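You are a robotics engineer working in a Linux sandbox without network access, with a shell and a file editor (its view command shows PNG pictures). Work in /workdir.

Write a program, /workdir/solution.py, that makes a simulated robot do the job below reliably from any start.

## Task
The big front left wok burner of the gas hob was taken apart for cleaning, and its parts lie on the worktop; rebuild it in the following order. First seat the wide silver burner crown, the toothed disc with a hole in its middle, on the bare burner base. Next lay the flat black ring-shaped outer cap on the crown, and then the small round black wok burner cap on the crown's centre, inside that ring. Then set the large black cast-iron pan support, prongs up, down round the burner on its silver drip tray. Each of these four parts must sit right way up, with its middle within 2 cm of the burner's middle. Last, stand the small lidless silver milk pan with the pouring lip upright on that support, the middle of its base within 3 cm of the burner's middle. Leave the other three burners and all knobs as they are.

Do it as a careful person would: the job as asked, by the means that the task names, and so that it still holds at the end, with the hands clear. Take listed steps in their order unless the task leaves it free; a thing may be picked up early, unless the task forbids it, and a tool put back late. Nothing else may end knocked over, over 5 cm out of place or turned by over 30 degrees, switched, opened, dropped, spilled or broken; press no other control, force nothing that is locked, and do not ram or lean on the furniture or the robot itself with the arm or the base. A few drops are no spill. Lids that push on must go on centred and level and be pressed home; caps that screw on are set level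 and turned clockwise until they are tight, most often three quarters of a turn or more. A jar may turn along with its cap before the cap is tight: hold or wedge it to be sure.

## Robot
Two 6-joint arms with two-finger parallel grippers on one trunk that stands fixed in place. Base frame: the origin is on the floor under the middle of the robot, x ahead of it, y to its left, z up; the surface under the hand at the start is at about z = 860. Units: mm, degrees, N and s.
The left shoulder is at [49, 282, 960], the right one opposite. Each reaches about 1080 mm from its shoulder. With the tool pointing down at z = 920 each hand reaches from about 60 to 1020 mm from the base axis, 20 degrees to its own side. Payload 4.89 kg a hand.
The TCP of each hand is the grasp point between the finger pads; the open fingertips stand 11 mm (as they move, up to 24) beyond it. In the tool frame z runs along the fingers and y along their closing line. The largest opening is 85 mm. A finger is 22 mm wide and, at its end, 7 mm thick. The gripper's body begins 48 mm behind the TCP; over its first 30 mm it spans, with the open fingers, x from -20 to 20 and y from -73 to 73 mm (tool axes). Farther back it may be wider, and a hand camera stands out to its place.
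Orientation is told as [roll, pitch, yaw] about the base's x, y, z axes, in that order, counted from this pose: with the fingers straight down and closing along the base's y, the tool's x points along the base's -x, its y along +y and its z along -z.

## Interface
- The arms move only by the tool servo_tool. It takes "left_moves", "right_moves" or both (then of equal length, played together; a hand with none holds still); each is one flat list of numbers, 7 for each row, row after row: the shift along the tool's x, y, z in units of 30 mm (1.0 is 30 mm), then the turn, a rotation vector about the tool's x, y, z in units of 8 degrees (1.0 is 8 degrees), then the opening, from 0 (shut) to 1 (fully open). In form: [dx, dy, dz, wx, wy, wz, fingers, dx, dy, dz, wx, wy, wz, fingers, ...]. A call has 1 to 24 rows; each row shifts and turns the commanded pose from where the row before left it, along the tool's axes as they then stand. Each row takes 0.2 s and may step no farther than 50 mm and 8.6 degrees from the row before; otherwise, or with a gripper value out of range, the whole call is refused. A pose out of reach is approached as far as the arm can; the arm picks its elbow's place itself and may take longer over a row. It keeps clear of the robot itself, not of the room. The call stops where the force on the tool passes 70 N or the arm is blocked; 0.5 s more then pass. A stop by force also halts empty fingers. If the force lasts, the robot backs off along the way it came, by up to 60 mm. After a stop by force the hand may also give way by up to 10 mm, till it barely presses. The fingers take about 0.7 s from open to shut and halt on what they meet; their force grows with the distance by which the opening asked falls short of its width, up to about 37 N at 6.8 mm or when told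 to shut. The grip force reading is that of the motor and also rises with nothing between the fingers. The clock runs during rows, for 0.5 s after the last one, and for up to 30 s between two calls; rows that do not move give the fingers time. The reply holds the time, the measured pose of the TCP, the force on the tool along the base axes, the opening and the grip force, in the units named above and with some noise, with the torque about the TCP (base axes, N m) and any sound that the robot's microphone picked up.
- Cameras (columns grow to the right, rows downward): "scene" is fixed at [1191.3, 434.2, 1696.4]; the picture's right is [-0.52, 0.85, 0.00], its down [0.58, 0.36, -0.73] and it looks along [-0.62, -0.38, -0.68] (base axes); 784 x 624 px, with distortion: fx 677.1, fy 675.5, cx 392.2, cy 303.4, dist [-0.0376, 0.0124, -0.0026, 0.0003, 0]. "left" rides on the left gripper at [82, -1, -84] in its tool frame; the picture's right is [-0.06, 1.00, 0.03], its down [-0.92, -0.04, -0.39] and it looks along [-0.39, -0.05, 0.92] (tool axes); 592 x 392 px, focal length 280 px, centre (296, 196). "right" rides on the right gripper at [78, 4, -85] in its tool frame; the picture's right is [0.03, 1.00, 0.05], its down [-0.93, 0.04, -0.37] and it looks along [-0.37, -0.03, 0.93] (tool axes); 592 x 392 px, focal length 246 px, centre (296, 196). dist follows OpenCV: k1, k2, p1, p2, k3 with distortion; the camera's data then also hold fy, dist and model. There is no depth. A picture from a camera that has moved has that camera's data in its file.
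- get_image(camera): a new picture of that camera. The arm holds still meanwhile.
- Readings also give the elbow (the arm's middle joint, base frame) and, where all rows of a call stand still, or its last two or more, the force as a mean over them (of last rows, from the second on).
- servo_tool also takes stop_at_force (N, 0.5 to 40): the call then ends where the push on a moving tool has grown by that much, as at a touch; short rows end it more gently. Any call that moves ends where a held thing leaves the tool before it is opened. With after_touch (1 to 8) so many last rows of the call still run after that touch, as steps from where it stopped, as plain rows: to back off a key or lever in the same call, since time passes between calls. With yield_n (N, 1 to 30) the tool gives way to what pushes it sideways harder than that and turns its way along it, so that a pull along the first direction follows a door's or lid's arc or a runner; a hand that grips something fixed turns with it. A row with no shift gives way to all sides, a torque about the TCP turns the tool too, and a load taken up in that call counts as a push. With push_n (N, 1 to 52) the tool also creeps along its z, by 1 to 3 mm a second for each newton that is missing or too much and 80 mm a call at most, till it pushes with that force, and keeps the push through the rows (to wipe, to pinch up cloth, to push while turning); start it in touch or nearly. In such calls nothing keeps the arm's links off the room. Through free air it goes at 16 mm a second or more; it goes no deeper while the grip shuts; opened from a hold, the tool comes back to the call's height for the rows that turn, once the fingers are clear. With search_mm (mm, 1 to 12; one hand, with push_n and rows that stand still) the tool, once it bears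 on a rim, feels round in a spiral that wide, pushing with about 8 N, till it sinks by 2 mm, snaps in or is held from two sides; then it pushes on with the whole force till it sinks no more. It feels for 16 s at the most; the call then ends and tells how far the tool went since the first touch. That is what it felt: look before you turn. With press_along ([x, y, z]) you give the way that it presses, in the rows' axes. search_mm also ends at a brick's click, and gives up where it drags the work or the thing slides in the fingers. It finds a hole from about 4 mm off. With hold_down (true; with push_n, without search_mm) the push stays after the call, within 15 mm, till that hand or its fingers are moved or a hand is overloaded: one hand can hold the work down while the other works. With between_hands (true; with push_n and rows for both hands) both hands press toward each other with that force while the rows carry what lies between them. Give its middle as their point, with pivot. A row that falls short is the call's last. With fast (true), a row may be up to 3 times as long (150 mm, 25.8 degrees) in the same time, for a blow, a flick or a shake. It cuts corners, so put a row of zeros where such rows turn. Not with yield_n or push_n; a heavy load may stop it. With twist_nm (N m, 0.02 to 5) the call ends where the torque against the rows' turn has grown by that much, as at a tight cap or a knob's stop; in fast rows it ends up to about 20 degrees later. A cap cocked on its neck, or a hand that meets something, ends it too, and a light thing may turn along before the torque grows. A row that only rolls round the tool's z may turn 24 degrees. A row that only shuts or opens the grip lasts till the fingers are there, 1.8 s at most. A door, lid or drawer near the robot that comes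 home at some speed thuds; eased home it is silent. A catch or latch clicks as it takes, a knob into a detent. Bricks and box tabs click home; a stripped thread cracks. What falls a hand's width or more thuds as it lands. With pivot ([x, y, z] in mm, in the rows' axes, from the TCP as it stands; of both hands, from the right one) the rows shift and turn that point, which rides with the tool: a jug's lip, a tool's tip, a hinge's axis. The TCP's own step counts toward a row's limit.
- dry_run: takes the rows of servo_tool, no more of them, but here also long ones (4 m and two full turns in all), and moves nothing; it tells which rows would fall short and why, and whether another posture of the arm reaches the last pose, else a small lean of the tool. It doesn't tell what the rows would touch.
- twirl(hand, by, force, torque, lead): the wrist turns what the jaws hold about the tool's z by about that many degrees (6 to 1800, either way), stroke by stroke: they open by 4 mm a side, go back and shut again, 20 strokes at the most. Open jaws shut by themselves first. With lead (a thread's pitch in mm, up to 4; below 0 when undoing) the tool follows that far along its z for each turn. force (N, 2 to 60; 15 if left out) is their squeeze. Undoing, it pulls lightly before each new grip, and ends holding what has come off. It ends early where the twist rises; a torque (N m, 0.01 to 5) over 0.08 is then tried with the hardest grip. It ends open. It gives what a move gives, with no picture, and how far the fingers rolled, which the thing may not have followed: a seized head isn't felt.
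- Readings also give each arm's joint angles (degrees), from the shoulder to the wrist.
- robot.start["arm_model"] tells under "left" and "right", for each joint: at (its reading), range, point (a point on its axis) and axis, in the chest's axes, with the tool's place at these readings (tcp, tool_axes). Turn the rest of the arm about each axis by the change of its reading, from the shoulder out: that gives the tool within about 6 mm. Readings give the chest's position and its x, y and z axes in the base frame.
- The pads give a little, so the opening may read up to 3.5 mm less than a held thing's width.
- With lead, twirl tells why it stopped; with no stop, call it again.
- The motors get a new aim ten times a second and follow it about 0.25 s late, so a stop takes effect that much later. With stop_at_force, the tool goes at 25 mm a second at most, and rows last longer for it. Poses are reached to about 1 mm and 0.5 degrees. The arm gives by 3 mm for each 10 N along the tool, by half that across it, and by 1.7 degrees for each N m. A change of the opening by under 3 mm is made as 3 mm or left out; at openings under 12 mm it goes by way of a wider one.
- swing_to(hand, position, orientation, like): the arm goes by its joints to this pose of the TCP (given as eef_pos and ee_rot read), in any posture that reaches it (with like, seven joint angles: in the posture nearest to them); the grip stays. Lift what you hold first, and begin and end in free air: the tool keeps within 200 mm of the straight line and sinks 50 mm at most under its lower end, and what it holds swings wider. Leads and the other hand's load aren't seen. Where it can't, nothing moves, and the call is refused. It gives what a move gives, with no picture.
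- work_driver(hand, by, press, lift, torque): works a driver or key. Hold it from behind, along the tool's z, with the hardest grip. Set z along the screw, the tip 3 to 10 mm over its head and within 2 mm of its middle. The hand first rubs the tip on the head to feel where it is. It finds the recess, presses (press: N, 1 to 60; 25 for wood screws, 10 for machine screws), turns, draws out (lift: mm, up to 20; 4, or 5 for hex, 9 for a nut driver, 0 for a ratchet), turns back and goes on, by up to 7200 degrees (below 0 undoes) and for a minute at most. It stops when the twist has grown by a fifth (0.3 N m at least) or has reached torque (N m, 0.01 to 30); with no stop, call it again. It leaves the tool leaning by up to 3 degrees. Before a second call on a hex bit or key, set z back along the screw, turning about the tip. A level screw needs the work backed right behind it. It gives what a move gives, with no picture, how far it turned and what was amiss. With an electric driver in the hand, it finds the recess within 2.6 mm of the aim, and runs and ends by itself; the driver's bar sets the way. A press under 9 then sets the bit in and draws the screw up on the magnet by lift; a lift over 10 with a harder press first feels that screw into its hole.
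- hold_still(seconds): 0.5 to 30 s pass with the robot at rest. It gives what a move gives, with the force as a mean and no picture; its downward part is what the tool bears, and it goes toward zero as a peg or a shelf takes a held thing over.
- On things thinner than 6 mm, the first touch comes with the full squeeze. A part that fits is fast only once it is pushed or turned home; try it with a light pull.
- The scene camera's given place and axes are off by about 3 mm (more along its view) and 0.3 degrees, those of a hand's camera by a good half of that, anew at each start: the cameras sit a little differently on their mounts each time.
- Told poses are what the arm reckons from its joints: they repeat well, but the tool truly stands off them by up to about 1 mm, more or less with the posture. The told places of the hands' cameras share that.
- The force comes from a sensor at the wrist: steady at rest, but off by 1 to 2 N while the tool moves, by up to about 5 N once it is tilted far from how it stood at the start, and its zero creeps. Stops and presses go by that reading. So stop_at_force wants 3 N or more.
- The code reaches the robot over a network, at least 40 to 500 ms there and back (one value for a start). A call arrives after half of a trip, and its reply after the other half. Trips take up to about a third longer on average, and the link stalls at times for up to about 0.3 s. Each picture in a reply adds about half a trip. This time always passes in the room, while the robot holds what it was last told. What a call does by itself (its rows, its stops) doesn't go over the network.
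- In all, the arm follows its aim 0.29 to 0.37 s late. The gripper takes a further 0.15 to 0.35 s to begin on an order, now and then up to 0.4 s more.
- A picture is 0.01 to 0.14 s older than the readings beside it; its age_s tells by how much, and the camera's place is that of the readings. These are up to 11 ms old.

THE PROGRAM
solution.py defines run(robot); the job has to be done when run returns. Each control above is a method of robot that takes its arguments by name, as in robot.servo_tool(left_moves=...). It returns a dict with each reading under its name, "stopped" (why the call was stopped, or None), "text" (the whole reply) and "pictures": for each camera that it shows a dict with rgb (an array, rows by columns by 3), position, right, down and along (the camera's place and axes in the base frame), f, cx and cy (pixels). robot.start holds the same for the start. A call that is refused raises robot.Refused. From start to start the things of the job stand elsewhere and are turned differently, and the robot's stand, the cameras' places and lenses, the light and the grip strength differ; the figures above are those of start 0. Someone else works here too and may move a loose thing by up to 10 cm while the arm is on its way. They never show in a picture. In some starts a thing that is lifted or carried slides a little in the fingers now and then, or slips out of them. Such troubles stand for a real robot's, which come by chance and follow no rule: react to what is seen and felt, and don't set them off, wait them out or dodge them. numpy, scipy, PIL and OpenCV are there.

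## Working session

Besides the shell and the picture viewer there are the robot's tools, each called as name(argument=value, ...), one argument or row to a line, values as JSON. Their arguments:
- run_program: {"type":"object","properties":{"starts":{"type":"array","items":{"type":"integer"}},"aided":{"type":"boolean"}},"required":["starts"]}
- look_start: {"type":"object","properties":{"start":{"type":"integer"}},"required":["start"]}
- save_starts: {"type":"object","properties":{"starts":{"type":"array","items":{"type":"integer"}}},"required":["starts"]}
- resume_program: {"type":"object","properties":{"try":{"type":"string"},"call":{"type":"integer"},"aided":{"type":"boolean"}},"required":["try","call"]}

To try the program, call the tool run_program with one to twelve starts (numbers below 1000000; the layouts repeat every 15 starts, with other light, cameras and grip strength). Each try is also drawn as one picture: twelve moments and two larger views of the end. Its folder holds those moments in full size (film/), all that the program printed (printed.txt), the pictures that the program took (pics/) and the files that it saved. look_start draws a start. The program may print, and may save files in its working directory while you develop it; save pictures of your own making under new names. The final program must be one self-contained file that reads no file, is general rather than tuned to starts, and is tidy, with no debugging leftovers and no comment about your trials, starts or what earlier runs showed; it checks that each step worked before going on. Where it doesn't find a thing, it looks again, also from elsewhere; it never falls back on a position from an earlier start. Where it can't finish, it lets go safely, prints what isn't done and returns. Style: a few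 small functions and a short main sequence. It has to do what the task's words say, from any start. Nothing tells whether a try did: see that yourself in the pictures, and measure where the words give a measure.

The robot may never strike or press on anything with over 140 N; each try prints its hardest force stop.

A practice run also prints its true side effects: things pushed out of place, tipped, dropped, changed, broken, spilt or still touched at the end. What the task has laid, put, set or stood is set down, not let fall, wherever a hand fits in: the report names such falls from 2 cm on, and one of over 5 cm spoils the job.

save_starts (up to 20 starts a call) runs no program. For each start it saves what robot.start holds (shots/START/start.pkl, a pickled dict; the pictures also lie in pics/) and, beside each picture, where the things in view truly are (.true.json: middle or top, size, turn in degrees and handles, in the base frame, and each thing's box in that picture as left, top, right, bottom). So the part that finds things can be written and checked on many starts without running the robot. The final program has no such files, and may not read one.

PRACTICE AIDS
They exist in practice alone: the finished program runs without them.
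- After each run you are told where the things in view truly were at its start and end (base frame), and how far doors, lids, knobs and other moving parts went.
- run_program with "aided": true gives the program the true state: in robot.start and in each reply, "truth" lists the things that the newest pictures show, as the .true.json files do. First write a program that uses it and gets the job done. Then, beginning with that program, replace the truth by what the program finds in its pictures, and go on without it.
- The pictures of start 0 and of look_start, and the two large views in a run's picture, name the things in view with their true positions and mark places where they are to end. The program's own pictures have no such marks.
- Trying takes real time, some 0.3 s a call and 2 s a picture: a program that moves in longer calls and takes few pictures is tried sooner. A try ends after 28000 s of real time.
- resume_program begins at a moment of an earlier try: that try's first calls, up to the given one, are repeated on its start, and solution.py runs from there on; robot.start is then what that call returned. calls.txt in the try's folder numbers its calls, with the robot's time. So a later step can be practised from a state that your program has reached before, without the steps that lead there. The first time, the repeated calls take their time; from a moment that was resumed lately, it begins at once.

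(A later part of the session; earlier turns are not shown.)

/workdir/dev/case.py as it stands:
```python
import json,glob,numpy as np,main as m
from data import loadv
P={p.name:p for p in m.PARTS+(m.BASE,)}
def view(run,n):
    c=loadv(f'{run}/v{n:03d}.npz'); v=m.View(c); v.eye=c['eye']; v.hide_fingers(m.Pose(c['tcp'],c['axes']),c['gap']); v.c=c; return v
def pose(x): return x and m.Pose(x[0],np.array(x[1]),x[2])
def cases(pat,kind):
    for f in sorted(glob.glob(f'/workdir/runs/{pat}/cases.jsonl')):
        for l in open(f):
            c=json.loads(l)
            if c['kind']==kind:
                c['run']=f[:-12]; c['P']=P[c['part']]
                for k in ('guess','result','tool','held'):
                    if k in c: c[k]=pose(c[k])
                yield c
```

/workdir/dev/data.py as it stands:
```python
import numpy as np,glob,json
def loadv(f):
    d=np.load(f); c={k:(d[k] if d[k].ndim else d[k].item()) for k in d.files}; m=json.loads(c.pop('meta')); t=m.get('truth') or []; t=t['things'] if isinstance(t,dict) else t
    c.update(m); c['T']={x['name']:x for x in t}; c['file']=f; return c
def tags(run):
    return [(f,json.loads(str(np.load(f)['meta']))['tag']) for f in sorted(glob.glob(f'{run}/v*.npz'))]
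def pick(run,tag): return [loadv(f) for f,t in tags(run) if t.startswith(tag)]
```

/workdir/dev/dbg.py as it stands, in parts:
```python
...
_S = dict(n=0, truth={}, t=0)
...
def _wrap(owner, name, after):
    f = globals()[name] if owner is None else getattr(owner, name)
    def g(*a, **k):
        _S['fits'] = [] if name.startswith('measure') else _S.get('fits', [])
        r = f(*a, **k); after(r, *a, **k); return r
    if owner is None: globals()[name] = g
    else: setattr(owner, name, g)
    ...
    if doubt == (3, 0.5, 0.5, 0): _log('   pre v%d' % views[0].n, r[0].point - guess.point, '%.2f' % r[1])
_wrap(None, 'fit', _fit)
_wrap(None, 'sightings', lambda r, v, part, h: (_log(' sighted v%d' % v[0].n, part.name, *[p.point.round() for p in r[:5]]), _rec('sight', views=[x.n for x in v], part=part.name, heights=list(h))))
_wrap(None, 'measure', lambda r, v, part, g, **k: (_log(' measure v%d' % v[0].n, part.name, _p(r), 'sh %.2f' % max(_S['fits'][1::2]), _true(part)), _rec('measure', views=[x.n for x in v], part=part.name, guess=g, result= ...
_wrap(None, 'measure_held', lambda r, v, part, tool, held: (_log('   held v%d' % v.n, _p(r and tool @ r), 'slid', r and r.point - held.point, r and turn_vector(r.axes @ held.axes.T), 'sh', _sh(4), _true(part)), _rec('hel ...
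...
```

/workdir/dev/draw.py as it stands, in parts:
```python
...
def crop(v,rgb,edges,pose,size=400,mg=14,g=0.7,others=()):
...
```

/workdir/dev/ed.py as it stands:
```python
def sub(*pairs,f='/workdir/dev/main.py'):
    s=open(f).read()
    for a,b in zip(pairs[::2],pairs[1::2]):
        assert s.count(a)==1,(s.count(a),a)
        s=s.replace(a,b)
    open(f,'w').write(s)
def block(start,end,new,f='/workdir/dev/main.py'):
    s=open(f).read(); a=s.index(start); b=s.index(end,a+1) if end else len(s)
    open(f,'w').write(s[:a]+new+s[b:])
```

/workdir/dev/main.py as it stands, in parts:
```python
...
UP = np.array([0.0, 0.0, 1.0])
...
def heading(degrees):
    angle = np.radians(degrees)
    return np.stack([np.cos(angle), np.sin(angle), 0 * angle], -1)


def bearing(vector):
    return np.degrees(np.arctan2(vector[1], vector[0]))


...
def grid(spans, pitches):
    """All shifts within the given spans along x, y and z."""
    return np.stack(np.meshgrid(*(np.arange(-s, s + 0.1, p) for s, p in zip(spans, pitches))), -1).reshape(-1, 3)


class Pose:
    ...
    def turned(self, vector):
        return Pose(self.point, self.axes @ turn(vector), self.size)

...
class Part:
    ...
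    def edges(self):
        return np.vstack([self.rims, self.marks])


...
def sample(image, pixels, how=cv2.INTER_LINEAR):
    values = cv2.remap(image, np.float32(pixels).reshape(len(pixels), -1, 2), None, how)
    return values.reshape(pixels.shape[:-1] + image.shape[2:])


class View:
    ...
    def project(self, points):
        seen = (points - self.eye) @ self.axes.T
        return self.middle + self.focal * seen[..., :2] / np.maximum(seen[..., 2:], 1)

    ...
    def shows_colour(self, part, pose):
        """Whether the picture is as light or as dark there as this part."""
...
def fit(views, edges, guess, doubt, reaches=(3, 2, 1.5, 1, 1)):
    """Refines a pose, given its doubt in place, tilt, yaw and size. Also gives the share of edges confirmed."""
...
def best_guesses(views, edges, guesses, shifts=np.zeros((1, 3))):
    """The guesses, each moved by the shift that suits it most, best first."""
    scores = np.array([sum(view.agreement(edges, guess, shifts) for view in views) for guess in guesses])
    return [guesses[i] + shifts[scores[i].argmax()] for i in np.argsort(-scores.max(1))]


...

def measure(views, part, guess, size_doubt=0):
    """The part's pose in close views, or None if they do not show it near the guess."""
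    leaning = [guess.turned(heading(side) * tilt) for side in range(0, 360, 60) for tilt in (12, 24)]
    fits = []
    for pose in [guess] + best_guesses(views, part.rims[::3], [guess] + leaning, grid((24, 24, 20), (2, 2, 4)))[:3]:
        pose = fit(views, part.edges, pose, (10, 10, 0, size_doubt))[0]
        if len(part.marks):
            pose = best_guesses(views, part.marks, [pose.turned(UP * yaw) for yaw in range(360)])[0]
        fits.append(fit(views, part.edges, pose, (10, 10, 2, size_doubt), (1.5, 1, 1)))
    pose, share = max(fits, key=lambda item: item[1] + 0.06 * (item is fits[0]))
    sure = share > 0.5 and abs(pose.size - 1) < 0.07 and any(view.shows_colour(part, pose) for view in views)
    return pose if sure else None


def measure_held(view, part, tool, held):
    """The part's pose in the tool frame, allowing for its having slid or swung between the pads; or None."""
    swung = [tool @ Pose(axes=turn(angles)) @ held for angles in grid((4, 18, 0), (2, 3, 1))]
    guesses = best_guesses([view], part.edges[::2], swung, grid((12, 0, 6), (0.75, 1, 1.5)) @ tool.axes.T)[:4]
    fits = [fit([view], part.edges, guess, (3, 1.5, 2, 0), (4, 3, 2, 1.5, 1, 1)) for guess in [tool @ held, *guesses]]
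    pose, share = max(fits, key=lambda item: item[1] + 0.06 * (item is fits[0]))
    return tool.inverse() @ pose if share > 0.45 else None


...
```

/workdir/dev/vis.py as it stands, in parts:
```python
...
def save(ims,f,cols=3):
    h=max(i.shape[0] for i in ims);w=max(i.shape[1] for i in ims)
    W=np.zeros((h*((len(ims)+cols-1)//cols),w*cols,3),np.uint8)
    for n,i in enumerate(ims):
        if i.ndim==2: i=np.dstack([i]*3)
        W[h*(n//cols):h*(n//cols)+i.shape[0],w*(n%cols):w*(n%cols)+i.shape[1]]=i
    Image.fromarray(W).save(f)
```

run_program(
  starts=[3,4,9,11,13,14],
  aided=true,
)

```text
start 3: the program ran to its end; ended at 440 s after 245 calls; force stops 0; side effects: none; picture: runs/016_start3/film.png
truly, at the start (base frame, mm): wok burner crown middle [591.0, 361.0, 871.0], turned -157.0 degrees; wok burner base top [853.0, 287.0, 927.0], turned -83.0 degrees; ring-shaped outer burner cap middle [621.0, 49.0, 859.0], turned -152.0 degrees; wok burner head top [591.0, 361.0, 877.0], turned -157.0 degrees; wok burner cap middle [439.0, 66.0, 861.0], turned 54.0 degrees; large pan support middle [512.0, 537.0, 885.0], turned 99.0 degrees; wok burner drip tray top [853.0, 287.0, 915.0], turned -83.0 degrees; milk pan middle [565.0, -426.0, 906.0], turned -70.0 degrees; wok burner top [512.0, 537.0, 912.0], turned 100.0 degrees; battery middle [734.0, 469.0, 888.0], turned -112.0 degrees; battery middle [775.0, 580.0, 888.0], turned -88.0 degrees; back right burner knob middle [796.0, -6.0, 936.0], turned to 0.0 degrees (shut 0.0, open 180.0); small burner knob middle [803.0, -66.0, 936.0], turned to 0.0 degrees (shut 0.0, open 180.0); battery drawer middle [766.0, 289.0, 873.0], slid to 0.0 (shut 0.0, open 82.0); back right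 burner knob top middle [796.0, -6.0, 923.0], slid to -0.0 (shut 0.0, open 3.0); small burner knob top middle [803.0, -66.0, 923.0], slid to -0.0 (shut 0.0, open 3.0)
truly, at the end (base frame, mm): wok burner crown middle [853.0, 286.0, 941.0], turned -173.0 degrees; wok burner base top [853.0, 287.0, 927.0], turned -83.0 degrees; ring-shaped outer burner cap middle [853.0, 286.0, 946.0], turned -153.0 degrees; wok burner head top [853.0, 286.0, 947.0], turned -173.0 degrees; large pan support middle [854.0, 287.0, 943.0], turned 95.0 degrees; milk pan middle [825.0, 217.0, 1020.0], turned -110.0 degrees; wok burner top [854.0, 287.0, 970.0], turned 96.0 degrees; measuring jug middle [620.0, -738.0, 929.0], turned -60.0 degrees; sponge middle [410.0, 793.0, 873.0]
truly, parts that move: back right burner knob turns from 0 (shut) to 180 (open) degrees: 0 at the start, 0 to 0 on the way, 0 at the end; small burner knob turns from 0 (shut) to 180 (open) degrees: 0 at the start, 0 to 0 on the way, 0 at the end; battery drawer slides from 0 (shut) to 82 (open) mm: 0 at the start, 0 to 0 on the way, 0 at the end; back right burner knob top slides from 0 (shut) to 3 (open) mm: -0 at the start, -0 to -0 on the way, -0 at the end; small burner knob top slides from 0 (shut) to 3 (open) mm: -0 at the start, -0 to -0 on the way, -0 at the end; back left burner knob turns from 0 (shut) to 180 (open) degrees: 0 at the start, 0 to 0 on the way, 0 at the end; back left burner knob top slides from 0 (shut) to 3 (open) mm: -0 at the start, -0 to -0 on the way, -0 at the end; wok burner knob turns from 0 (shut) to 180 (open) degrees: 0 at the start, 0 to 0 on the way, 0 at the end
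end 440.0 s, 68 pictures

start 4: the program ran to its end; ended at 962 s after 564 calls; force stops 0; side effects: none; picture: runs/016_start4/film.png
truly, at the start (base frame, mm): wok burner crown middle [517.0, 190.0, 876.0], turned -84.0 degrees; wok burner base top [855.0, 219.0, 931.0], turned -88.0 degrees; ring-shaped outer burner cap middle [573.0, 10.0, 864.0], turned 128.0 degrees; wok burner head top [517.0, 190.0, 881.0], turned -84.0 degrees; wok burner cap middle [439.0, -218.0, 866.0], turned 66.0 degrees; large pan support middle [563.0, 377.0, 889.0], turned -178.0 degrees; wok burner drip tray top [855.0, 219.0, 919.0], turned -88.0 degrees; milk pan middle [498.0, -467.0, 911.0], turned -71.0 degrees; wok burner top [563.0, 377.0, 917.0], turned -177.0 degrees; small burner knob middle [774.0, -129.0, 940.0], turned to 0.0 degrees (shut 0.0, open 180.0); back right burner knob middle [772.0, -68.0, 940.0], turned to 0.0 degrees (shut 0.0, open 180.0); small burner knob top middle [774.0, -129.0, 927.0], slid to -0.0 (shut 0.0, open 3.0); back right burner knob top middle [772.0, -68.0, 927.0], slid to -0.0 (shut 0.0, open 3.0); back left burner knob middle [771.0, -7.0, 940.0], turned to 0.0 degrees (shut 0.0, open 180.0); battery drawer middle [768.0, 229.0, 878.0], slid to 0.0 (shut 0.0, open 82.0); back left burner knob top middle [771.0, -7.0, 927.0], slid to -0.0 (shut 0.0, open 3.0)
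truly, at the end (base frame, mm): wok burner crown middle [854.0, 219.0, 946.0], turned 69.0 degrees; wok burner base top [855.0, 219.0, 931.0], turned -88.0 degrees; ring-shaped outer burner cap middle [854.0, 219.0, 951.0], turned 173.0 degrees; wok burner head top [854.0, 219.0, 951.0], turned 69.0 degrees; wok burner cap middle [507.0, -71.0, 866.0], turned 100.0 degrees; large pan support middle [563.0, 377.0, 889.0], turned -178.0 degrees; wok burner drip tray top [855.0, 219.0, 919.0], turned -88.0 degrees; milk pan middle [498.0, -467.0, 911.0], turned -71.0 degrees; wok burner top [563.0, 377.0, 917.0], turned -177.0 degrees; measuring jug middle [508.0, -715.0, 934.0], turned -126.0 degrees; sponge middle [502.0, 758.0, 878.0]
truly, parts that move: small burner knob turns from 0 (shut) to 180 (open) degrees: 0 at the start, 0 to 0 on the way, 0 at the end; back right burner knob turns from 0 (shut) to 180 (open) degrees: 0 at the start, 0 to 0 on the way, 0 at the end; small burner knob top slides from 0 (shut) to 3 (open) mm: -0 at the start, -0 to -0 on the way, -0 at the end; back right burner knob top slides from 0 (shut) to 3 (open) mm: -0 at the start, -0 to -0 on the way, -0 at the end; back left burner knob turns from 0 (shut) to 180 (open) degrees: 0 at the start, 0 to 0 on the way, 0 at the end; battery drawer slides from 0 (shut) to 82 (open) mm: 0 at the start, 0 to 0 on the way, 0 at the end; back left burner knob top slides from 0 (shut) to 3 (open) mm: -0 at the start, -0 to -0 on the way, -0 at the end; wok burner knob turns from 0 (shut) to 180 (open) degrees: 0 at the start, 0 to 0 on the way, 0 at the end
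Stopped: the centre cap could not be seated. Not in place: centre cap, pan support, milk pan
end 961.9 s, 160 pictures

start 9: the program ran to its end; ended at 1060 s after 642 calls; force stops 0; side effects: milk pan was dropped, not set down; picture: runs/016_start9/film.png
truly, at the start (base frame, mm): wok burner crown middle [574.0, 144.0, 865.0], turned -1.0 degrees; wok burner base top [904.0, 201.0, 920.0], turned -88.0 degrees; ring-shaped outer burner cap middle [635.0, -60.0, 852.0], turned -64.0 degrees; wok burner head top [574.0, 144.0, 870.0], turned -1.0 degrees; wok burner cap middle [501.0, -354.0, 855.0], turned -69.0 degrees; large pan support middle [507.0, 423.0, 878.0], turned 128.0 degrees; wok burner drip tray top [904.0, 201.0, 908.0], turned -88.0 degrees; milk pan middle [685.0, -491.0, 900.0], turned -75.0 degrees; wok burner top [507.0, 423.0, 906.0], turned 129.0 degrees; small burner knob middle [828.0, -147.0, 929.0], turned to 0.0 degrees (shut 0.0, open 180.0); small burner knob top middle [828.0, -147.0, 916.0], slid to -0.0 (shut 0.0, open 3.0); back right burner knob middle [825.0, -86.0, 929.0], turned to 0.0 degrees (shut 0.0, open 180.0); back right burner knob top middle [825.0, -86.0, 916.0], slid to -0.0 (shut 0.0, open 3.0); back left burner knob middle [823.0, -25.0, 929.0], turned to 0.0 degrees (shut 0.0, open 180.0); back left burner knob top middle [823.0, -25.0, 916.0], slid to -0.0 (shut 0.0, open 3.0); wok burner knob middle [821.0, 36.0, 929.0], turned to 0.0 degrees (shut 0.0, open 180.0)
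truly, at the end (base frame, mm): wok burner crown middle [905.0, 202.0, 935.0], turned 52.0 degrees; wok burner base top [904.0, 201.0, 920.0], turned -88.0 degrees; ring-shaped outer burner cap middle [904.0, 204.0, 940.0], turned 54.0 degrees; wok burner head top [905.0, 202.0, 940.0], turned 52.0 degrees; wok burner cap middle [904.0, 204.0, 949.0], turned -60.0 degrees; large pan support middle [906.0, 201.0, 936.0], turned -116.0 degrees; wok burner drip tray top [904.0, 201.0, 908.0], turned -88.0 degrees; milk pan middle [802.0, 57.0, 950.0], turned -139.0 degrees; wok burner top [906.0, 201.0, 964.0], turned -115.0 degrees; measuring jug middle [552.0, -715.0, 923.0], turned -142.0 degrees; sponge middle [513.0, 745.0, 867.0]
truly, parts that move: small burner knob turns from 0 (shut) to 180 (open) degrees: 0 at the start, 0 to 0 on the way, 0 at the end; small burner knob top slides from 0 (shut) to 3 (open) mm: -0 at the start, -0 to -0 on the way, -0 at the end; back right burner knob turns from 0 (shut) to 180 (open) degrees: 0 at the start, 0 to 0 on the way, 0 at the end; back right burner knob top slides from 0 (shut) to 3 (open) mm: -0 at the start, -0 to -0 on the way, -0 at the end; back left burner knob turns from 0 (shut) to 180 (open) degrees: 0 at the start, 0 to 0.1 on the way, 0.1 at the end; back left burner knob top slides from 0 (shut) to 3 (open) mm: -0 at the start, -0 to -0 on the way, -0 at the end; wok burner knob turns from 0 (shut) to 180 (open) degrees: 0 at the start, 0 to 0.1 on the way, 0.1 at the end; battery drawer slides from 0 (shut) to 82 (open) mm: 0 at the start, 0 to 0 on the way, 0 at the end
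Stopped: the milk pan could not be seated. Not in place: milk pan
end 1060.4 s, 177 pictures

start 11: the program ran to its end; ended at 1004 s after 538 calls; force stops 0; side effects: milk pan was dropped, not set down; picture: runs/016_start11/film.png
truly, at the start (base frame, mm): wok burner crown middle [602.0, 171.0, 869.0], turned 128.0 degrees; wok burner base top [875.0, 212.0, 925.0], turned -87.0 degrees; ring-shaped outer burner cap middle [496.0, -46.0, 857.0], turned 67.0 degrees; wok burner head top [602.0, 171.0, 874.0], turned 128.0 degrees; wok burner cap middle [542.0, -241.0, 859.0], turned -121.0 degrees; large pan support middle [554.0, 439.0, 882.0], turned -113.0 degrees; wok burner drip tray top [875.0, 212.0, 913.0], turned -87.0 degrees; milk pan middle [557.0, -472.0, 904.0], turned -105.0 degrees; wok burner top [554.0, 439.0, 910.0], turned -112.0 degrees; small burner knob middle [803.0, -137.0, 933.0], turned to 0.0 degrees (shut 0.0, open 180.0); back right burner knob middle [800.0, -76.0, 933.0], turned to 0.0 degrees (shut 0.0, open 180.0); small burner knob top middle [803.0, -137.0, 921.0], slid to -0.0 (shut 0.0, open 3.0); back right burner knob top middle [800.0, -76.0, 921.0], slid to -0.0 (shut 0.0, open 3.0); back left burner knob middle [796.0, -15.0, 933.0], turned to 0.0 degrees (shut 0.0, open 180.0); battery middle [821.0, 399.0, 885.0], turned -91.0 degrees; back left burner knob top middle [796.0, -15.0, 921.0], slid to -0.0 (shut 0.0, open 3.0)
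truly, at the end (base frame, mm): wok burner crown middle [876.0, 212.0, 939.0], turned 131.0 degrees; wok burner base top [875.0, 212.0, 925.0], turned -87.0 degrees; ring-shaped outer burner cap middle [877.0, 211.0, 944.0], turned 142.0 degrees; wok burner head top [876.0, 212.0, 944.0], turned 131.0 degrees; wok burner cap middle [875.0, 212.0, 949.0], turned 11.0 degrees; large pan support middle [876.0, 210.0, 940.0], turned -45.0 degrees; wok burner drip tray top [875.0, 212.0, 913.0], turned -87.0 degrees; milk pan middle [669.0, 530.0, 909.0], turned 134.0 degrees; wok burner top [876.0, 210.0, 968.0], turned -44.0 degrees; sponge middle [457.0, 749.0, 871.0]; measuring jug middle [595.0, -774.0, 927.0], turned -72.0 degrees
truly, parts that move: small burner knob turns from 0 (shut) to 180 (open) degrees: 0 at the start, 0 to 0 on the way, 0 at the end; back right burner knob turns from 0 (shut) to 180 (open) degrees: 0 at the start, 0 to 0 on the way, 0 at the end; small burner knob top slides from 0 (shut) to 3 (open) mm: -0 at the start, -0 to -0 on the way, -0 at the end; back right burner knob top slides from 0 (shut) to 3 (open) mm: -0 at the start, -0 to -0 on the way, -0 at the end; back left burner knob turns from 0 (shut) to 180 (open) degrees: 0 at the start, 0 to 0 on the way, 0 at the end; back left burner knob top slides from 0 (shut) to 3 (open) mm: -0 at the start, -0 to -0 on the way, -0 at the end; wok burner knob turns from 0 (shut) to 180 (open) degrees: 0 at the start, 0 to 0 on the way, 0 at the end; battery drawer slides from 0 (shut) to 82 (open) mm: 0 at the start, 0 to 0 on the way, 0 at the end
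Stopped: the milk pan could not be seated. Not in place: milk pan
end 1003.6 s, 133 pictures

start 13: the program ran to its end; ended at 871 s after 426 calls; force stops 0; side effects: none; picture: runs/016_start13/film.png
truly, at the start (base frame, mm): wok burner crown middle [629.0, 145.0, 864.0], turned 176.0 degrees; wok burner base top [909.0, 206.0, 920.0], turned -86.0 degrees; ring-shaped outer burner cap middle [650.0, -151.0, 852.0], turned -9.0 degrees; wok burner head top [629.0, 145.0, 870.0], turned 176.0 degrees; wok burner cap middle [500.0, -275.0, 854.0], turned -154.0 degrees; large pan support middle [582.0, 404.0, 878.0], turned 72.0 degrees; wok burner drip tray top [909.0, 206.0, 908.0], turned -86.0 degrees; milk pan middle [559.0, -506.0, 899.0], turned -86.0 degrees; wok burner top [582.0, 404.0, 905.0], turned 73.0 degrees; small burner knob middle [845.0, -145.0, 929.0], turned to 0.0 degrees (shut 0.0, open 180.0); back right burner knob middle [840.0, -84.0, 929.0], turned to 0.0 degrees (shut 0.0, open 180.0); small burner knob top middle [845.0, -145.0, 916.0], slid to -0.0 (shut 0.0, open 3.0); back right burner knob top middle [840.0, -84.0, 916.0], slid to -0.0 (shut 0.0, open 3.0); battery drawer middle [822.0, 212.0, 866.0], slid to 0.0 (shut 0.0, open 82.0); back left burner knob middle [836.0, -23.0, 929.0], turned to 0.0 degrees (shut 0.0, open 180.0); back left burner knob top middle [836.0, -23.0, 916.0], slid to -0.0 (shut 0.0, open 3.0)
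truly, at the end (base frame, mm): wok burner crown middle [910.0, 206.0, 934.0], turned 20.0 degrees; wok burner base top [909.0, 206.0, 920.0], turned -86.0 degrees; ring-shaped outer burner cap middle [911.0, 205.0, 940.0], turned 87.0 degrees; wok burner head top [910.0, 206.0, 940.0], turned 20.0 degrees; large pan support middle [911.0, 206.0, 936.0], turned -66.0 degrees; milk pan middle [900.0, 279.0, 1013.0], turned 100.0 degrees; wok burner top [911.0, 206.0, 963.0], turned -65.0 degrees; sponge middle [484.0, 649.0, 866.0]; measuring jug middle [609.0, -783.0, 922.0], turned -119.0 degrees
truly, parts that move: small burner knob turns from 0 (shut) to 180 (open) degrees: 0 at the start, 0 to 0 on the way, 0 at the end; back right burner knob turns from 0 (shut) to 180 (open) degrees: 0 at the start, 0 to 0 on the way, 0 at the end; small burner knob top slides from 0 (shut) to 3 (open) mm: -0 at the start, -0 to -0 on the way, -0 at the end; back right burner knob top slides from 0 (shut) to 3 (open) mm: -0 at the start, -0 to -0 on the way, -0 at the end; battery drawer slides from 0 (shut) to 82 (open) mm: 0 at the start, 0 to 0.1 on the way, 0 at the end; back left burner knob turns from 0 (shut) to 180 (open) degrees: 0 at the start, 0 to 0 on the way, 0 at the end; back left burner knob top slides from 0 (shut) to 3 (open) mm: -0 at the start, -0 to -0 on the way, -0 at the end; wok burner knob turns from 0 (shut) to 180 (open) degrees: 0 at the start, 0 to 0 on the way, 0 at the end
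end 870.6 s, 120 pictures

start 14: the program ran to its end; ended at 1062 s after 601 calls; force stops 0; side effects: wok burner crown was let fall 4 cm into its place; picture: runs/016_start14/film.png
truly, at the start (base frame, mm): wok burner crown middle [541.0, 119.0, 882.0], turned -130.0 degrees; wok burner base top [848.0, 219.0, 937.0], turned -84.0 degrees; ring-shaped outer burner cap middle [595.0, -33.0, 869.0], turned 96.0 degrees; wok burner head top [541.0, 119.0, 887.0], turned -130.0 degrees; wok burner cap middle [673.0, -260.0, 872.0], turned -5.0 degrees; large pan support middle [476.0, 413.0, 895.0], turned 135.0 degrees; wok burner drip tray top [848.0, 219.0, 925.0], turned -84.0 degrees; milk pan middle [523.0, -441.0, 917.0], turned -95.0 degrees; wok burner top [476.0, 413.0, 923.0], turned 136.0 degrees; battery drawer middle [761.0, 222.0, 884.0], slid to 0.0 (shut 0.0, open 82.0); wok burner knob middle [774.0, 48.0, 946.0], turned to 0.0 degrees (shut 0.0, open 180.0); wok burner knob top middle [774.0, 48.0, 933.0], slid to -0.0 (shut 0.0, open 3.0); back right burner knob middle [786.0, -73.0, 946.0], turned to 0.0 degrees (shut 0.0, open 180.0); back left burner knob middle [780.0, -12.0, 946.0], turned to 0.0 degrees (shut 0.0, open 180.0); small burner knob middle [792.0, -134.0, 946.0], turned to 0.0 degrees (shut 0.0, open 180.0); back right burner knob top middle [786.0, -73.0, 933.0], slid to -0.0 (shut 0.0, open 3.0)
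truly, at the end (base frame, mm): wok burner crown middle [849.0, 218.0, 952.0], turned -54.0 degrees; wok burner base top [848.0, 219.0, 937.0], turned -84.0 degrees; ring-shaped outer burner cap middle [849.0, 217.0, 957.0], turned 136.0 degrees; wok burner head top [849.0, 218.0, 957.0], turned -54.0 degrees; large pan support middle [849.0, 218.0, 953.0], turned 135.0 degrees; milk pan middle [851.0, 293.0, 1030.0], turned 91.0 degrees; wok burner top [849.0, 218.0, 981.0], turned 136.0 degrees; sponge middle [442.0, 631.0, 884.0]; measuring jug middle [584.0, -818.0, 940.0], turned -60.0 degrees
truly, parts that move: battery drawer slides from 0 (shut) to 82 (open) mm: 0 at the start, 0 to 0 on the way, 0 at the end; wok burner knob turns from 0 (shut) to 180 (open) degrees: 0 at the start, 0 to 0 on the way, -0 at the end; wok burner knob top slides from 0 (shut) to 3 (open) mm: -0 at the start, -0 to -0 on the way, -0 at the end; back right burner knob turns from 0 (shut) to 180 (open) degrees: 0 at the start, 0 to 0 on the way, 0 at the end; back left burner knob turns from 0 (shut) to 180 (open) degrees: 0 at the start, 0 to 0 on the way, 0 at the end; small burner knob turns from 0 (shut) to 180 (open) degrees: 0 at the start, 0 to 0 on the way, 0 at the end; back right burner knob top slides from 0 (shut) to 3 (open) mm: -0 at the start, -0 to -0 on the way, -0 at the end; back left burner knob top slides from 0 (shut) to 3 (open) mm: -0 at the start, -0 to -0 on the way, -0 at the end
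end 1062.2 s, 179 pictures
```

```bash
cd /workdir; python dev/dig.py 016 | sed -E 's/(herr|err|slid|low)\([^)]*\) ?//g; s/\[ */[/g; s/ +/ /g; s/\.[0-9]([] ])/\1/g' | cut -c1-900
```

```text
start11 P -0 crown | P DROP([-67 -18 6. ]) MISS(v21 0.50) P notake P notake P notake P -0 ring | ring | DROP(relay) P -1 P DROP([-19 -1 6. ]) NOT([-21 -0 4] tilt 0.5) P -0 ring | ring | P 0 centre | P DROP([-18 -8 6. ]) NOT([-16 -2 18. ] tilt 9.7) P 0 centre | P 0 pan | DROP(relay) PR 0 P DROP([-69 -7 6. ]) MISS(v96 0.42) P notake P notake P notake P notake P notake P notake P notake P notake P notake P
start13 P DROP([-8. 0 6. ]) MISS(v14 0.39) P -0 P 0 crown | P -0 ring | ring | DROP(relay) P -1 Pl5 DROP([-39 -2 6. ]) MISS(v53 0.92) P 0 ring | ring | P 0 centre | P DROP([-92 -37 6. ]) MISS(v80 0.39) P 0 pan | DROP(relay) PR -0 P DROP([-61 -32 6. ]) MISS(v105 0.42) P 2 milk |
start14 P DROP([-18 -7 6. ]) MISS(v14 0.40) NOT([-27 -2. 2] tilt 7.1) P -0 P -0 crown | P DROP([-17 -10 6. ]) MISS(v41 0.43) P -6 crown | P -1 ring | ring | DROP(relay) Pl5 0 P DROP([-69 3 6. ]) MISS(v73 0.93) Pl10 -0 ring | ring | Pl10 0 NOT([0 -0 0] tilt 2.4) P -0 centre | P SLIP MISS(v105 0.46) P DROP([-97 20 6. ]) MISS(v118 0.44) P -0 pan | DROP(relay) PR 0 P DROP([-99 -4 6. ]) MISS(v143 0.15) P 0 milk |
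start3 P DROP([-69 9 6. ]) MISS(v14 0.40) P 0 crown | P -0 ring | ring | P 1 centre | P DROP([-16 -11 6. ]) NOT([-20 -8 17] tilt 12.1) P 0 centre | P 0 pan | PR -0 milk |
start4 P SLIP P notake MISS(v17 0.31) P SLIP MISS(v30 0.28) P 0 crown | P SLIP P DROP([-36. -17 6. ]) MISS(v54 0.46) P notake P notake P notake P notake P notake P notake P notake P notake P notake P notake P notake P notake P SLIP MISS(v103 0.42) P -6 crown | P -0 ring | ring | P DROP([-40. 1. 6.]) MISS(v130 0.95) P -1 ring | ring | P SLIP MISS(v150 0.33) P
start9 P -0 crown | P DROP([-7 -2 6. ]) NOT([-8 -2 6] tilt 7.5) NOT([-8 -2 6] tilt 7.5) P notake MISS(v24 0.40) P SLIP MISS(v37 0.33) crown | P -1 ring | ring | Pl5 DROP([-19 -5 6. ]) NOT([-17 -5. 4] tilt 3.1) Pl10 0 ring | ring | Pl5 SLIP Pl5 1 NOT([-0 0 2] tilt 0.8) Pl5 1 centre | P SLIP MISS(v86 0.42) P DROP([-39 8 6. ]) MISS(v99 0.34) MISS(v108 0.34) NOT([-36 11 16] tilt 12.3) P 0 centre | P SLIP P -0 pan | PR SLIP PR SLIP MISS(v136 0.25) PR DROP([-39 -4 6. ]) MISS(v149 0.22) P notake P notake P notake P notake P notake P notake P
```

```bash
cd /workdir && f(){ grep -v "sighted\|SHORT" | sed 's/ size [0-9.]*//; s/(left hand): the force on the tool changed by as much as//; s/(right hand): the force on the tool changed by as much as//; s/  */ /g' | cut -c1-150; }; grep -A16 "v54 " runs/016_start4/log.txt | f | sed -n 2,11p; echo; grep -A14 "v21 " runs/016_start11/log.txt | f | sed -n 2,7p; echo; grep -A14 "v96 " runs/016_start11/log.txt | f | sed -n 2,7p; echo; grep -A14 "v149 " runs/016_start9/log.txt | f | sed -n 2,7p
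```

```text
 328 measure v63 ring cap [656.6 106.1 866.1] tilt 3.5 yaw -0 sh 0.90 | TRUE [657. 106. 865.9] tilt 4 yaw 166.0
 328 plan ring cap ('left', 'sides 30 120 lean 0 twist -90') goal [853.8 218.7 948.7]
 338 pre v65 [ 0.6 -0. -0.7] 0.90
 340 stop row 9 w [696.7 129.2 941. ] F [-1.2 -0.3 1.1] gap 42.4
 340 take False gap 42.4 N 0.0 off [ 0.7 -0.3 47.8]
 348 measure v66 ring cap [656.6 106.2 866. ] tilt 3.6 yaw 30 sh 0.88 | TRUE [657. 106. 865.9] tilt 4 yaw 166.0
 348 plan ring cap ('left', 'sides -0 120 lean 0 twist -90') goal [853.8 218.7 948.7]
 354 pre v68 [ 0.9 -0.1 -0.2] 0.89
 356 stop row 8 w [703.3 105.9 940.8] F [-1.5 -0.4 1.6] gap 42.4
 356 take False gap 42.4 N 0.1 off [ 1. -0. 47.5]

 166 measure v30 ring cap [642.3 192.1 856.6] tilt 2.3 yaw -0 sh 0.94 | TRUE [642. 192. 856.9] tilt 3 yaw 96.0
 166 plan ring cap ('left', 'sides 30 90 lean 0 twist -90') goal [874.8 211.7 941.9]
 175 pre v32 [-0.6 -0.7 -0. ] 0.89
 182 stop row 7 w [681.7 215.3 887. ] F [-0.8 -0.2 -0.3] gap 42.2
 182 slow end - aim [-0.1 0.3 9.3] F [-0.8 -0.2 -0.3]
 186 take False gap 0.0 N 58.6 off [-1.7 -0.6 5.6]

 758 measure v105 milk pan [718.8 473.6 859.9] tilt 0.2 yaw -100 sh 0.60 | TRUE [719.6 473.2 859.8] tilt 0 yaw 134.0
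 758 plan milk pan ('left', 'sides -100 90 lean 38 twist 0') goal [875.9 210.7 968.4]
 765 pre v107 [-0.6 -0.7 -0.7] 0.70
 772 slow end - aim [-0.1 -0.1 0.1] F [-0.1 1. -0.5]
 774 take False gap 0.0 N 53.2 off [-0.6 -0.8 0.1]
 785 measure v108 milk pan [718.8 473.3 859.9] tilt 0.3 yaw -100 sh 0.57 | TRUE [719.6 473.2 859.8] tilt 0 yaw 134.0

 923 measure v158 milk pan [868.5 114. 929. ] tilt 20.8 yaw -139 sh 0.82 | TRUE [861.3 104.6 900.8] tilt 21 yaw -139.0
 923 plan milk pan ('left', 'sides -139 90 lean 38 twist 0') goal [ 670.6 -416.9 850.2]
 927 pre v160 [ 0.2 -0.1 0.2] 0.83
 941 stop row 7 w [779.9 30.8 955.1] F [-1.8 -0.2 1.4] gap 54.9
 941 slow end - aim [-0.8 -1.2 3.6] F [-1.8 -0.2 1.4]
 942 take False gap 55.1 N 0.7 off [-0.6 -0.7 6.4]
```

```bash
cd /workdir/dev && python - <<'E'
from case import *; from draw import crop
from PIL import Image
ims=[]
for s,n in ((4,55),(11,22),(11,97),(9,150)):
    c=next(c for c in cases(f'016_start{s}','measure') if c['views'][0]>n and c['result'])
    v=view(c['run'],c['views'][0]); ims.append(crop(v,v.c['rgb'],c['P'].edges[::2],c['result'],size=330,mg=45,g=0.7)[:290])
Image.fromarray(np.hstack(ims)).save('/tmp/h.png')
E
```

```text
(no output)
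```

View /tmp/h.png

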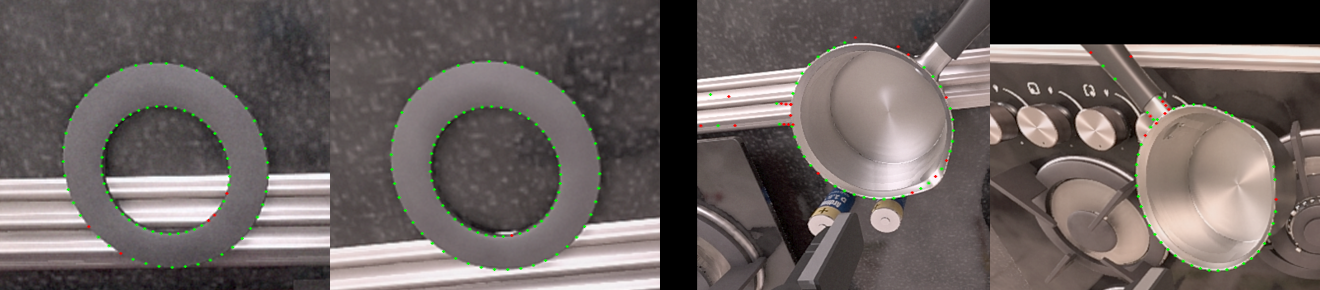

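```bash
cd /workdir/dev && grep "plan ring\|take False" ../runs/016_start4/log.txt | sed -E "s/.*sides ([-0-9]+) .*lean ([0-9]+) twist ([-0-9]+).*/\1,\2,\3/; s/.*gap ([0-9]+).* ([-0-9]+)\.[0-9 ]\]/(g\1 z\2)/" | tr '\n' ' '; echo; python - <<'E'
from ed import *
block('def measure(views','def measure_held','''def likeliest(fits):
    """The best confirmed of these fits; in a near tie, the first."""
    return max(fits, key=lambda item: item[1] + 0.06 * (item is fits[0]))


def measure(views, part, guess, size_doubt):
    """The part's pose in close views, or None if they do not show it near the guess."""
    leaning = [guess.turned(heading(side) * tilt) for side in range(0, 360, 60) for tilt in (12, 24)]
    fits = []
    for pose in [guess] + best_guesses(views, part.rims[::3], [guess] + leaning, grid((24, 24, 20), (2, 2, 4)))[:3]:
        poses = [fit(views, part.edges, pose, (10, 10, 0, size_doubt))[0]]
        if len(part.marks):
            poses = [best_guesses(views, part.marks, [poses[0].turned(UP * yaw) for yaw in sector])[0]
                     for sector in np.arange(360).reshape(6, -1)]
        fits.append(max((fit(views, part.edges, pose, (10, 10, 2, size_doubt), (1.5, 1, 1)) for pose in poses),
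                        key=lambda item: item[1]))
    pose, share = likeliest(fits)
    sure = share > 0.5 and abs(pose.size - 1) < 0.07 and any(view.shows_colour(part, pose) for view in views)
    return pose if sure else None


''')
sub('''    pose, share = max(fits, key=lambda item: item[1] + 0.06 * (item is fits[0]))
    return tool''','''    pose, share = likeliest(fits)
    return tool''')
sub("'sh %.2f' % max(_S['fits'][1::2])","'sh %.2f' % _S['share']","_wrap(None, 'fit', _fit)","_wrap(None, 'fit', _fit); _wrap(None, 'likeliest', lambda r, f: _S.update(share=r[1]))",f='dbg.py')
E
cat > t6.py <<'E'
from case import *; import sys,time,collections
np.set_printoptions(precision=1,suppress=True,linewidth=200)
S={}; lk=m.likeliest
def L(f): S['r']=lk(f); return S['r']
m.likeliest=L
def light(v,P,p):
    px=v.project(p(P.face[:,:3])); g=m.sample(v.grey,px)[m.sample(v.clear,px)>.99]
    return np.median(g)/np.percentile(v.grey[v.clear>0],35) if len(g)>9 else np.nan
D=collections.defaultdict(list); T=0;n=0
for c in cases(sys.argv[1],'measure'):
    vs=[view(c['run'],k) for k in c['views']]; P=c['P']; t=time.time(); r=m.measure(vs,P,c['guess'],c.get('size_doubt',0)); T+=time.time()-t; n+=1
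    p,sh=S['r']; o=c['result']; li=[light(v,P,p) for v in vs]
    D[P.name,bool(r),sh>0.5].append((sh,np.nanmax(li) if P.silver else np.nanmin(li)))
    per=360 if P is m.PAN else 90
    if bool(r)!=bool(o) or r and (np.linalg.norm(r.point-o.point)>2 or len(P.marks) and abs((m.bearing(r.axes[:,0])-m.bearing(o.axes[:,0])+per/2)%per-per/2)>3): print('changed',c['run'][-11:],c['views'][0],P.name,o and (o.point,round(m.bearing(o.axes[:,0]))),r and (r.point,round(m.bearing(r.axes[:,0]))),'%.2f'%sh)
for k in sorted(D): a=np.array(D[k]); print(k,len(a),'share %.2f..%.2f light %.1f..%.1f'%(a[:,0].min(),a[:,0].max(),np.nanmin(a[:,1]),np.nanmax(a[:,1])))
print(T/n)
E
python t6.py '01[016]_*' 2>&1 | grep -v Warn | sed 's/np\.//g'
```

```text
(g58 z9) 75,0,-90 75,0,-90 30,0,-90 (g42 z47) -0,0,-90 (g42 z47) 60,0,-90 (g0 z3) 60,0,-90 (g0 z2) 60,0,-90 (g0 z3) 60,0,-90 (g0 z3) 60,0,-90 (g0 z3) 60,0,-90 (g0 z4) 60,0,-90 (g0 z3) 60,0,-90 (g0 z3) 45,0,-90 (g42 z47) -45,0,90 (g41 z48) 75,0,-90 123,0,-90 70,0,-90 
changed 010_start25 24 crown (array([908.3,  53.6, 935.3]), 49) (array([908.1,  53.7, 935.3]), -31) 0.82
changed 011_start42 15 crown (array([933.9, 163.5, 925.9]), 29) (array([933.9, 163.8, 925.7]), 108) 0.75
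changed 011_start45 15 crown (array([875.1,  65.5, 929.8]), -1) (array([875.2,  65.4, 929.7]), 96) 0.81
changed 016_start11 105 milk pan (array([718.8, 473.6, 859.9]), -100) (array([718.8, 473.8, 859.8]), 134) 0.78
changed 016_start11 108 milk pan (array([718.8, 473.3, 859.9]), -100) (array([719.2, 473.5, 859.8]), 133) 0.76
changed 016_start11 111 milk pan (array([718.7, 473.8, 860. ]), -100) (array([718.9, 474. , 860. ]), 133) 0.80
changed 016_start11 114 milk pan (array([719.1, 473.6, 859.9]), -100) (array([718.8, 473.5, 859.9]), 143) 0.72
changed 016_start11 117 milk pan (array([718.5, 473.5, 860.1]), -100) (array([718.8, 473.7, 860. ]), 134) 0.73
changed 016_start11 120 milk pan (array([718.8, 473.6, 859.8]), -100) (array([719. , 473.7, 859.8]), 134) 0.75
changed 016_start11 123 milk pan (array([718.7, 473.5, 860. ]), -100) (array([719. , 473.6, 859.9]), 134) 0.75
changed 016_start11 126 milk pan (array([718.6, 473.7, 860.1]), -100) (array([719. , 473.9, 860. ]), 133) 0.82
changed 016_start11 129 milk pan (array([718.9, 473.7, 859.9]), -100) (array([719.2, 473.8, 859.8]), 134) 0.74
changed 016_start11 132 milk pan (array([718.8, 473.7, 859.9]), -100) (array([718.9, 473.8, 860. ]), 134) 0.76
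('burner base', True, True_) 26 share 0.79..0.93 light 3.2..3.6
('centre cap', False, False_) 8 share 0.18..0.36 light 0.8..1.0
('centre cap', False, True_) 3 share 0.89..0.95 light 3.0..3.7
('centre cap', True, True_) 74 share 0.64..0.98 light 1.3..1.9
('crown', False, False_) 5 share 0.27..0.44 light 1.1..3.8
('crown', True, True_) 61 share 0.65..0.94 light 2.8..4.1
('milk pan', False, False_) 8 share 0.15..0.49 light 1.0..1.7
('milk pan', True, True_) 74 share 0.65..0.90 light 1.8..3.1
('pan support', False, False_) 6 share 0.34..0.48 light 1.3..3.3
('pan support', True, True_) 59 share 0.62..0.89 light 1.1..1.5
('ring cap', False, False_) 7 share 0.23..0.45 light 1.1..2.9
('ring cap', False, True_) 1 share 0.50..0.50 light 2.7..2.7
('ring cap', True, True_) 84 share 0.72..0.99 light 1.3..2.2
0.4969924825888414
```

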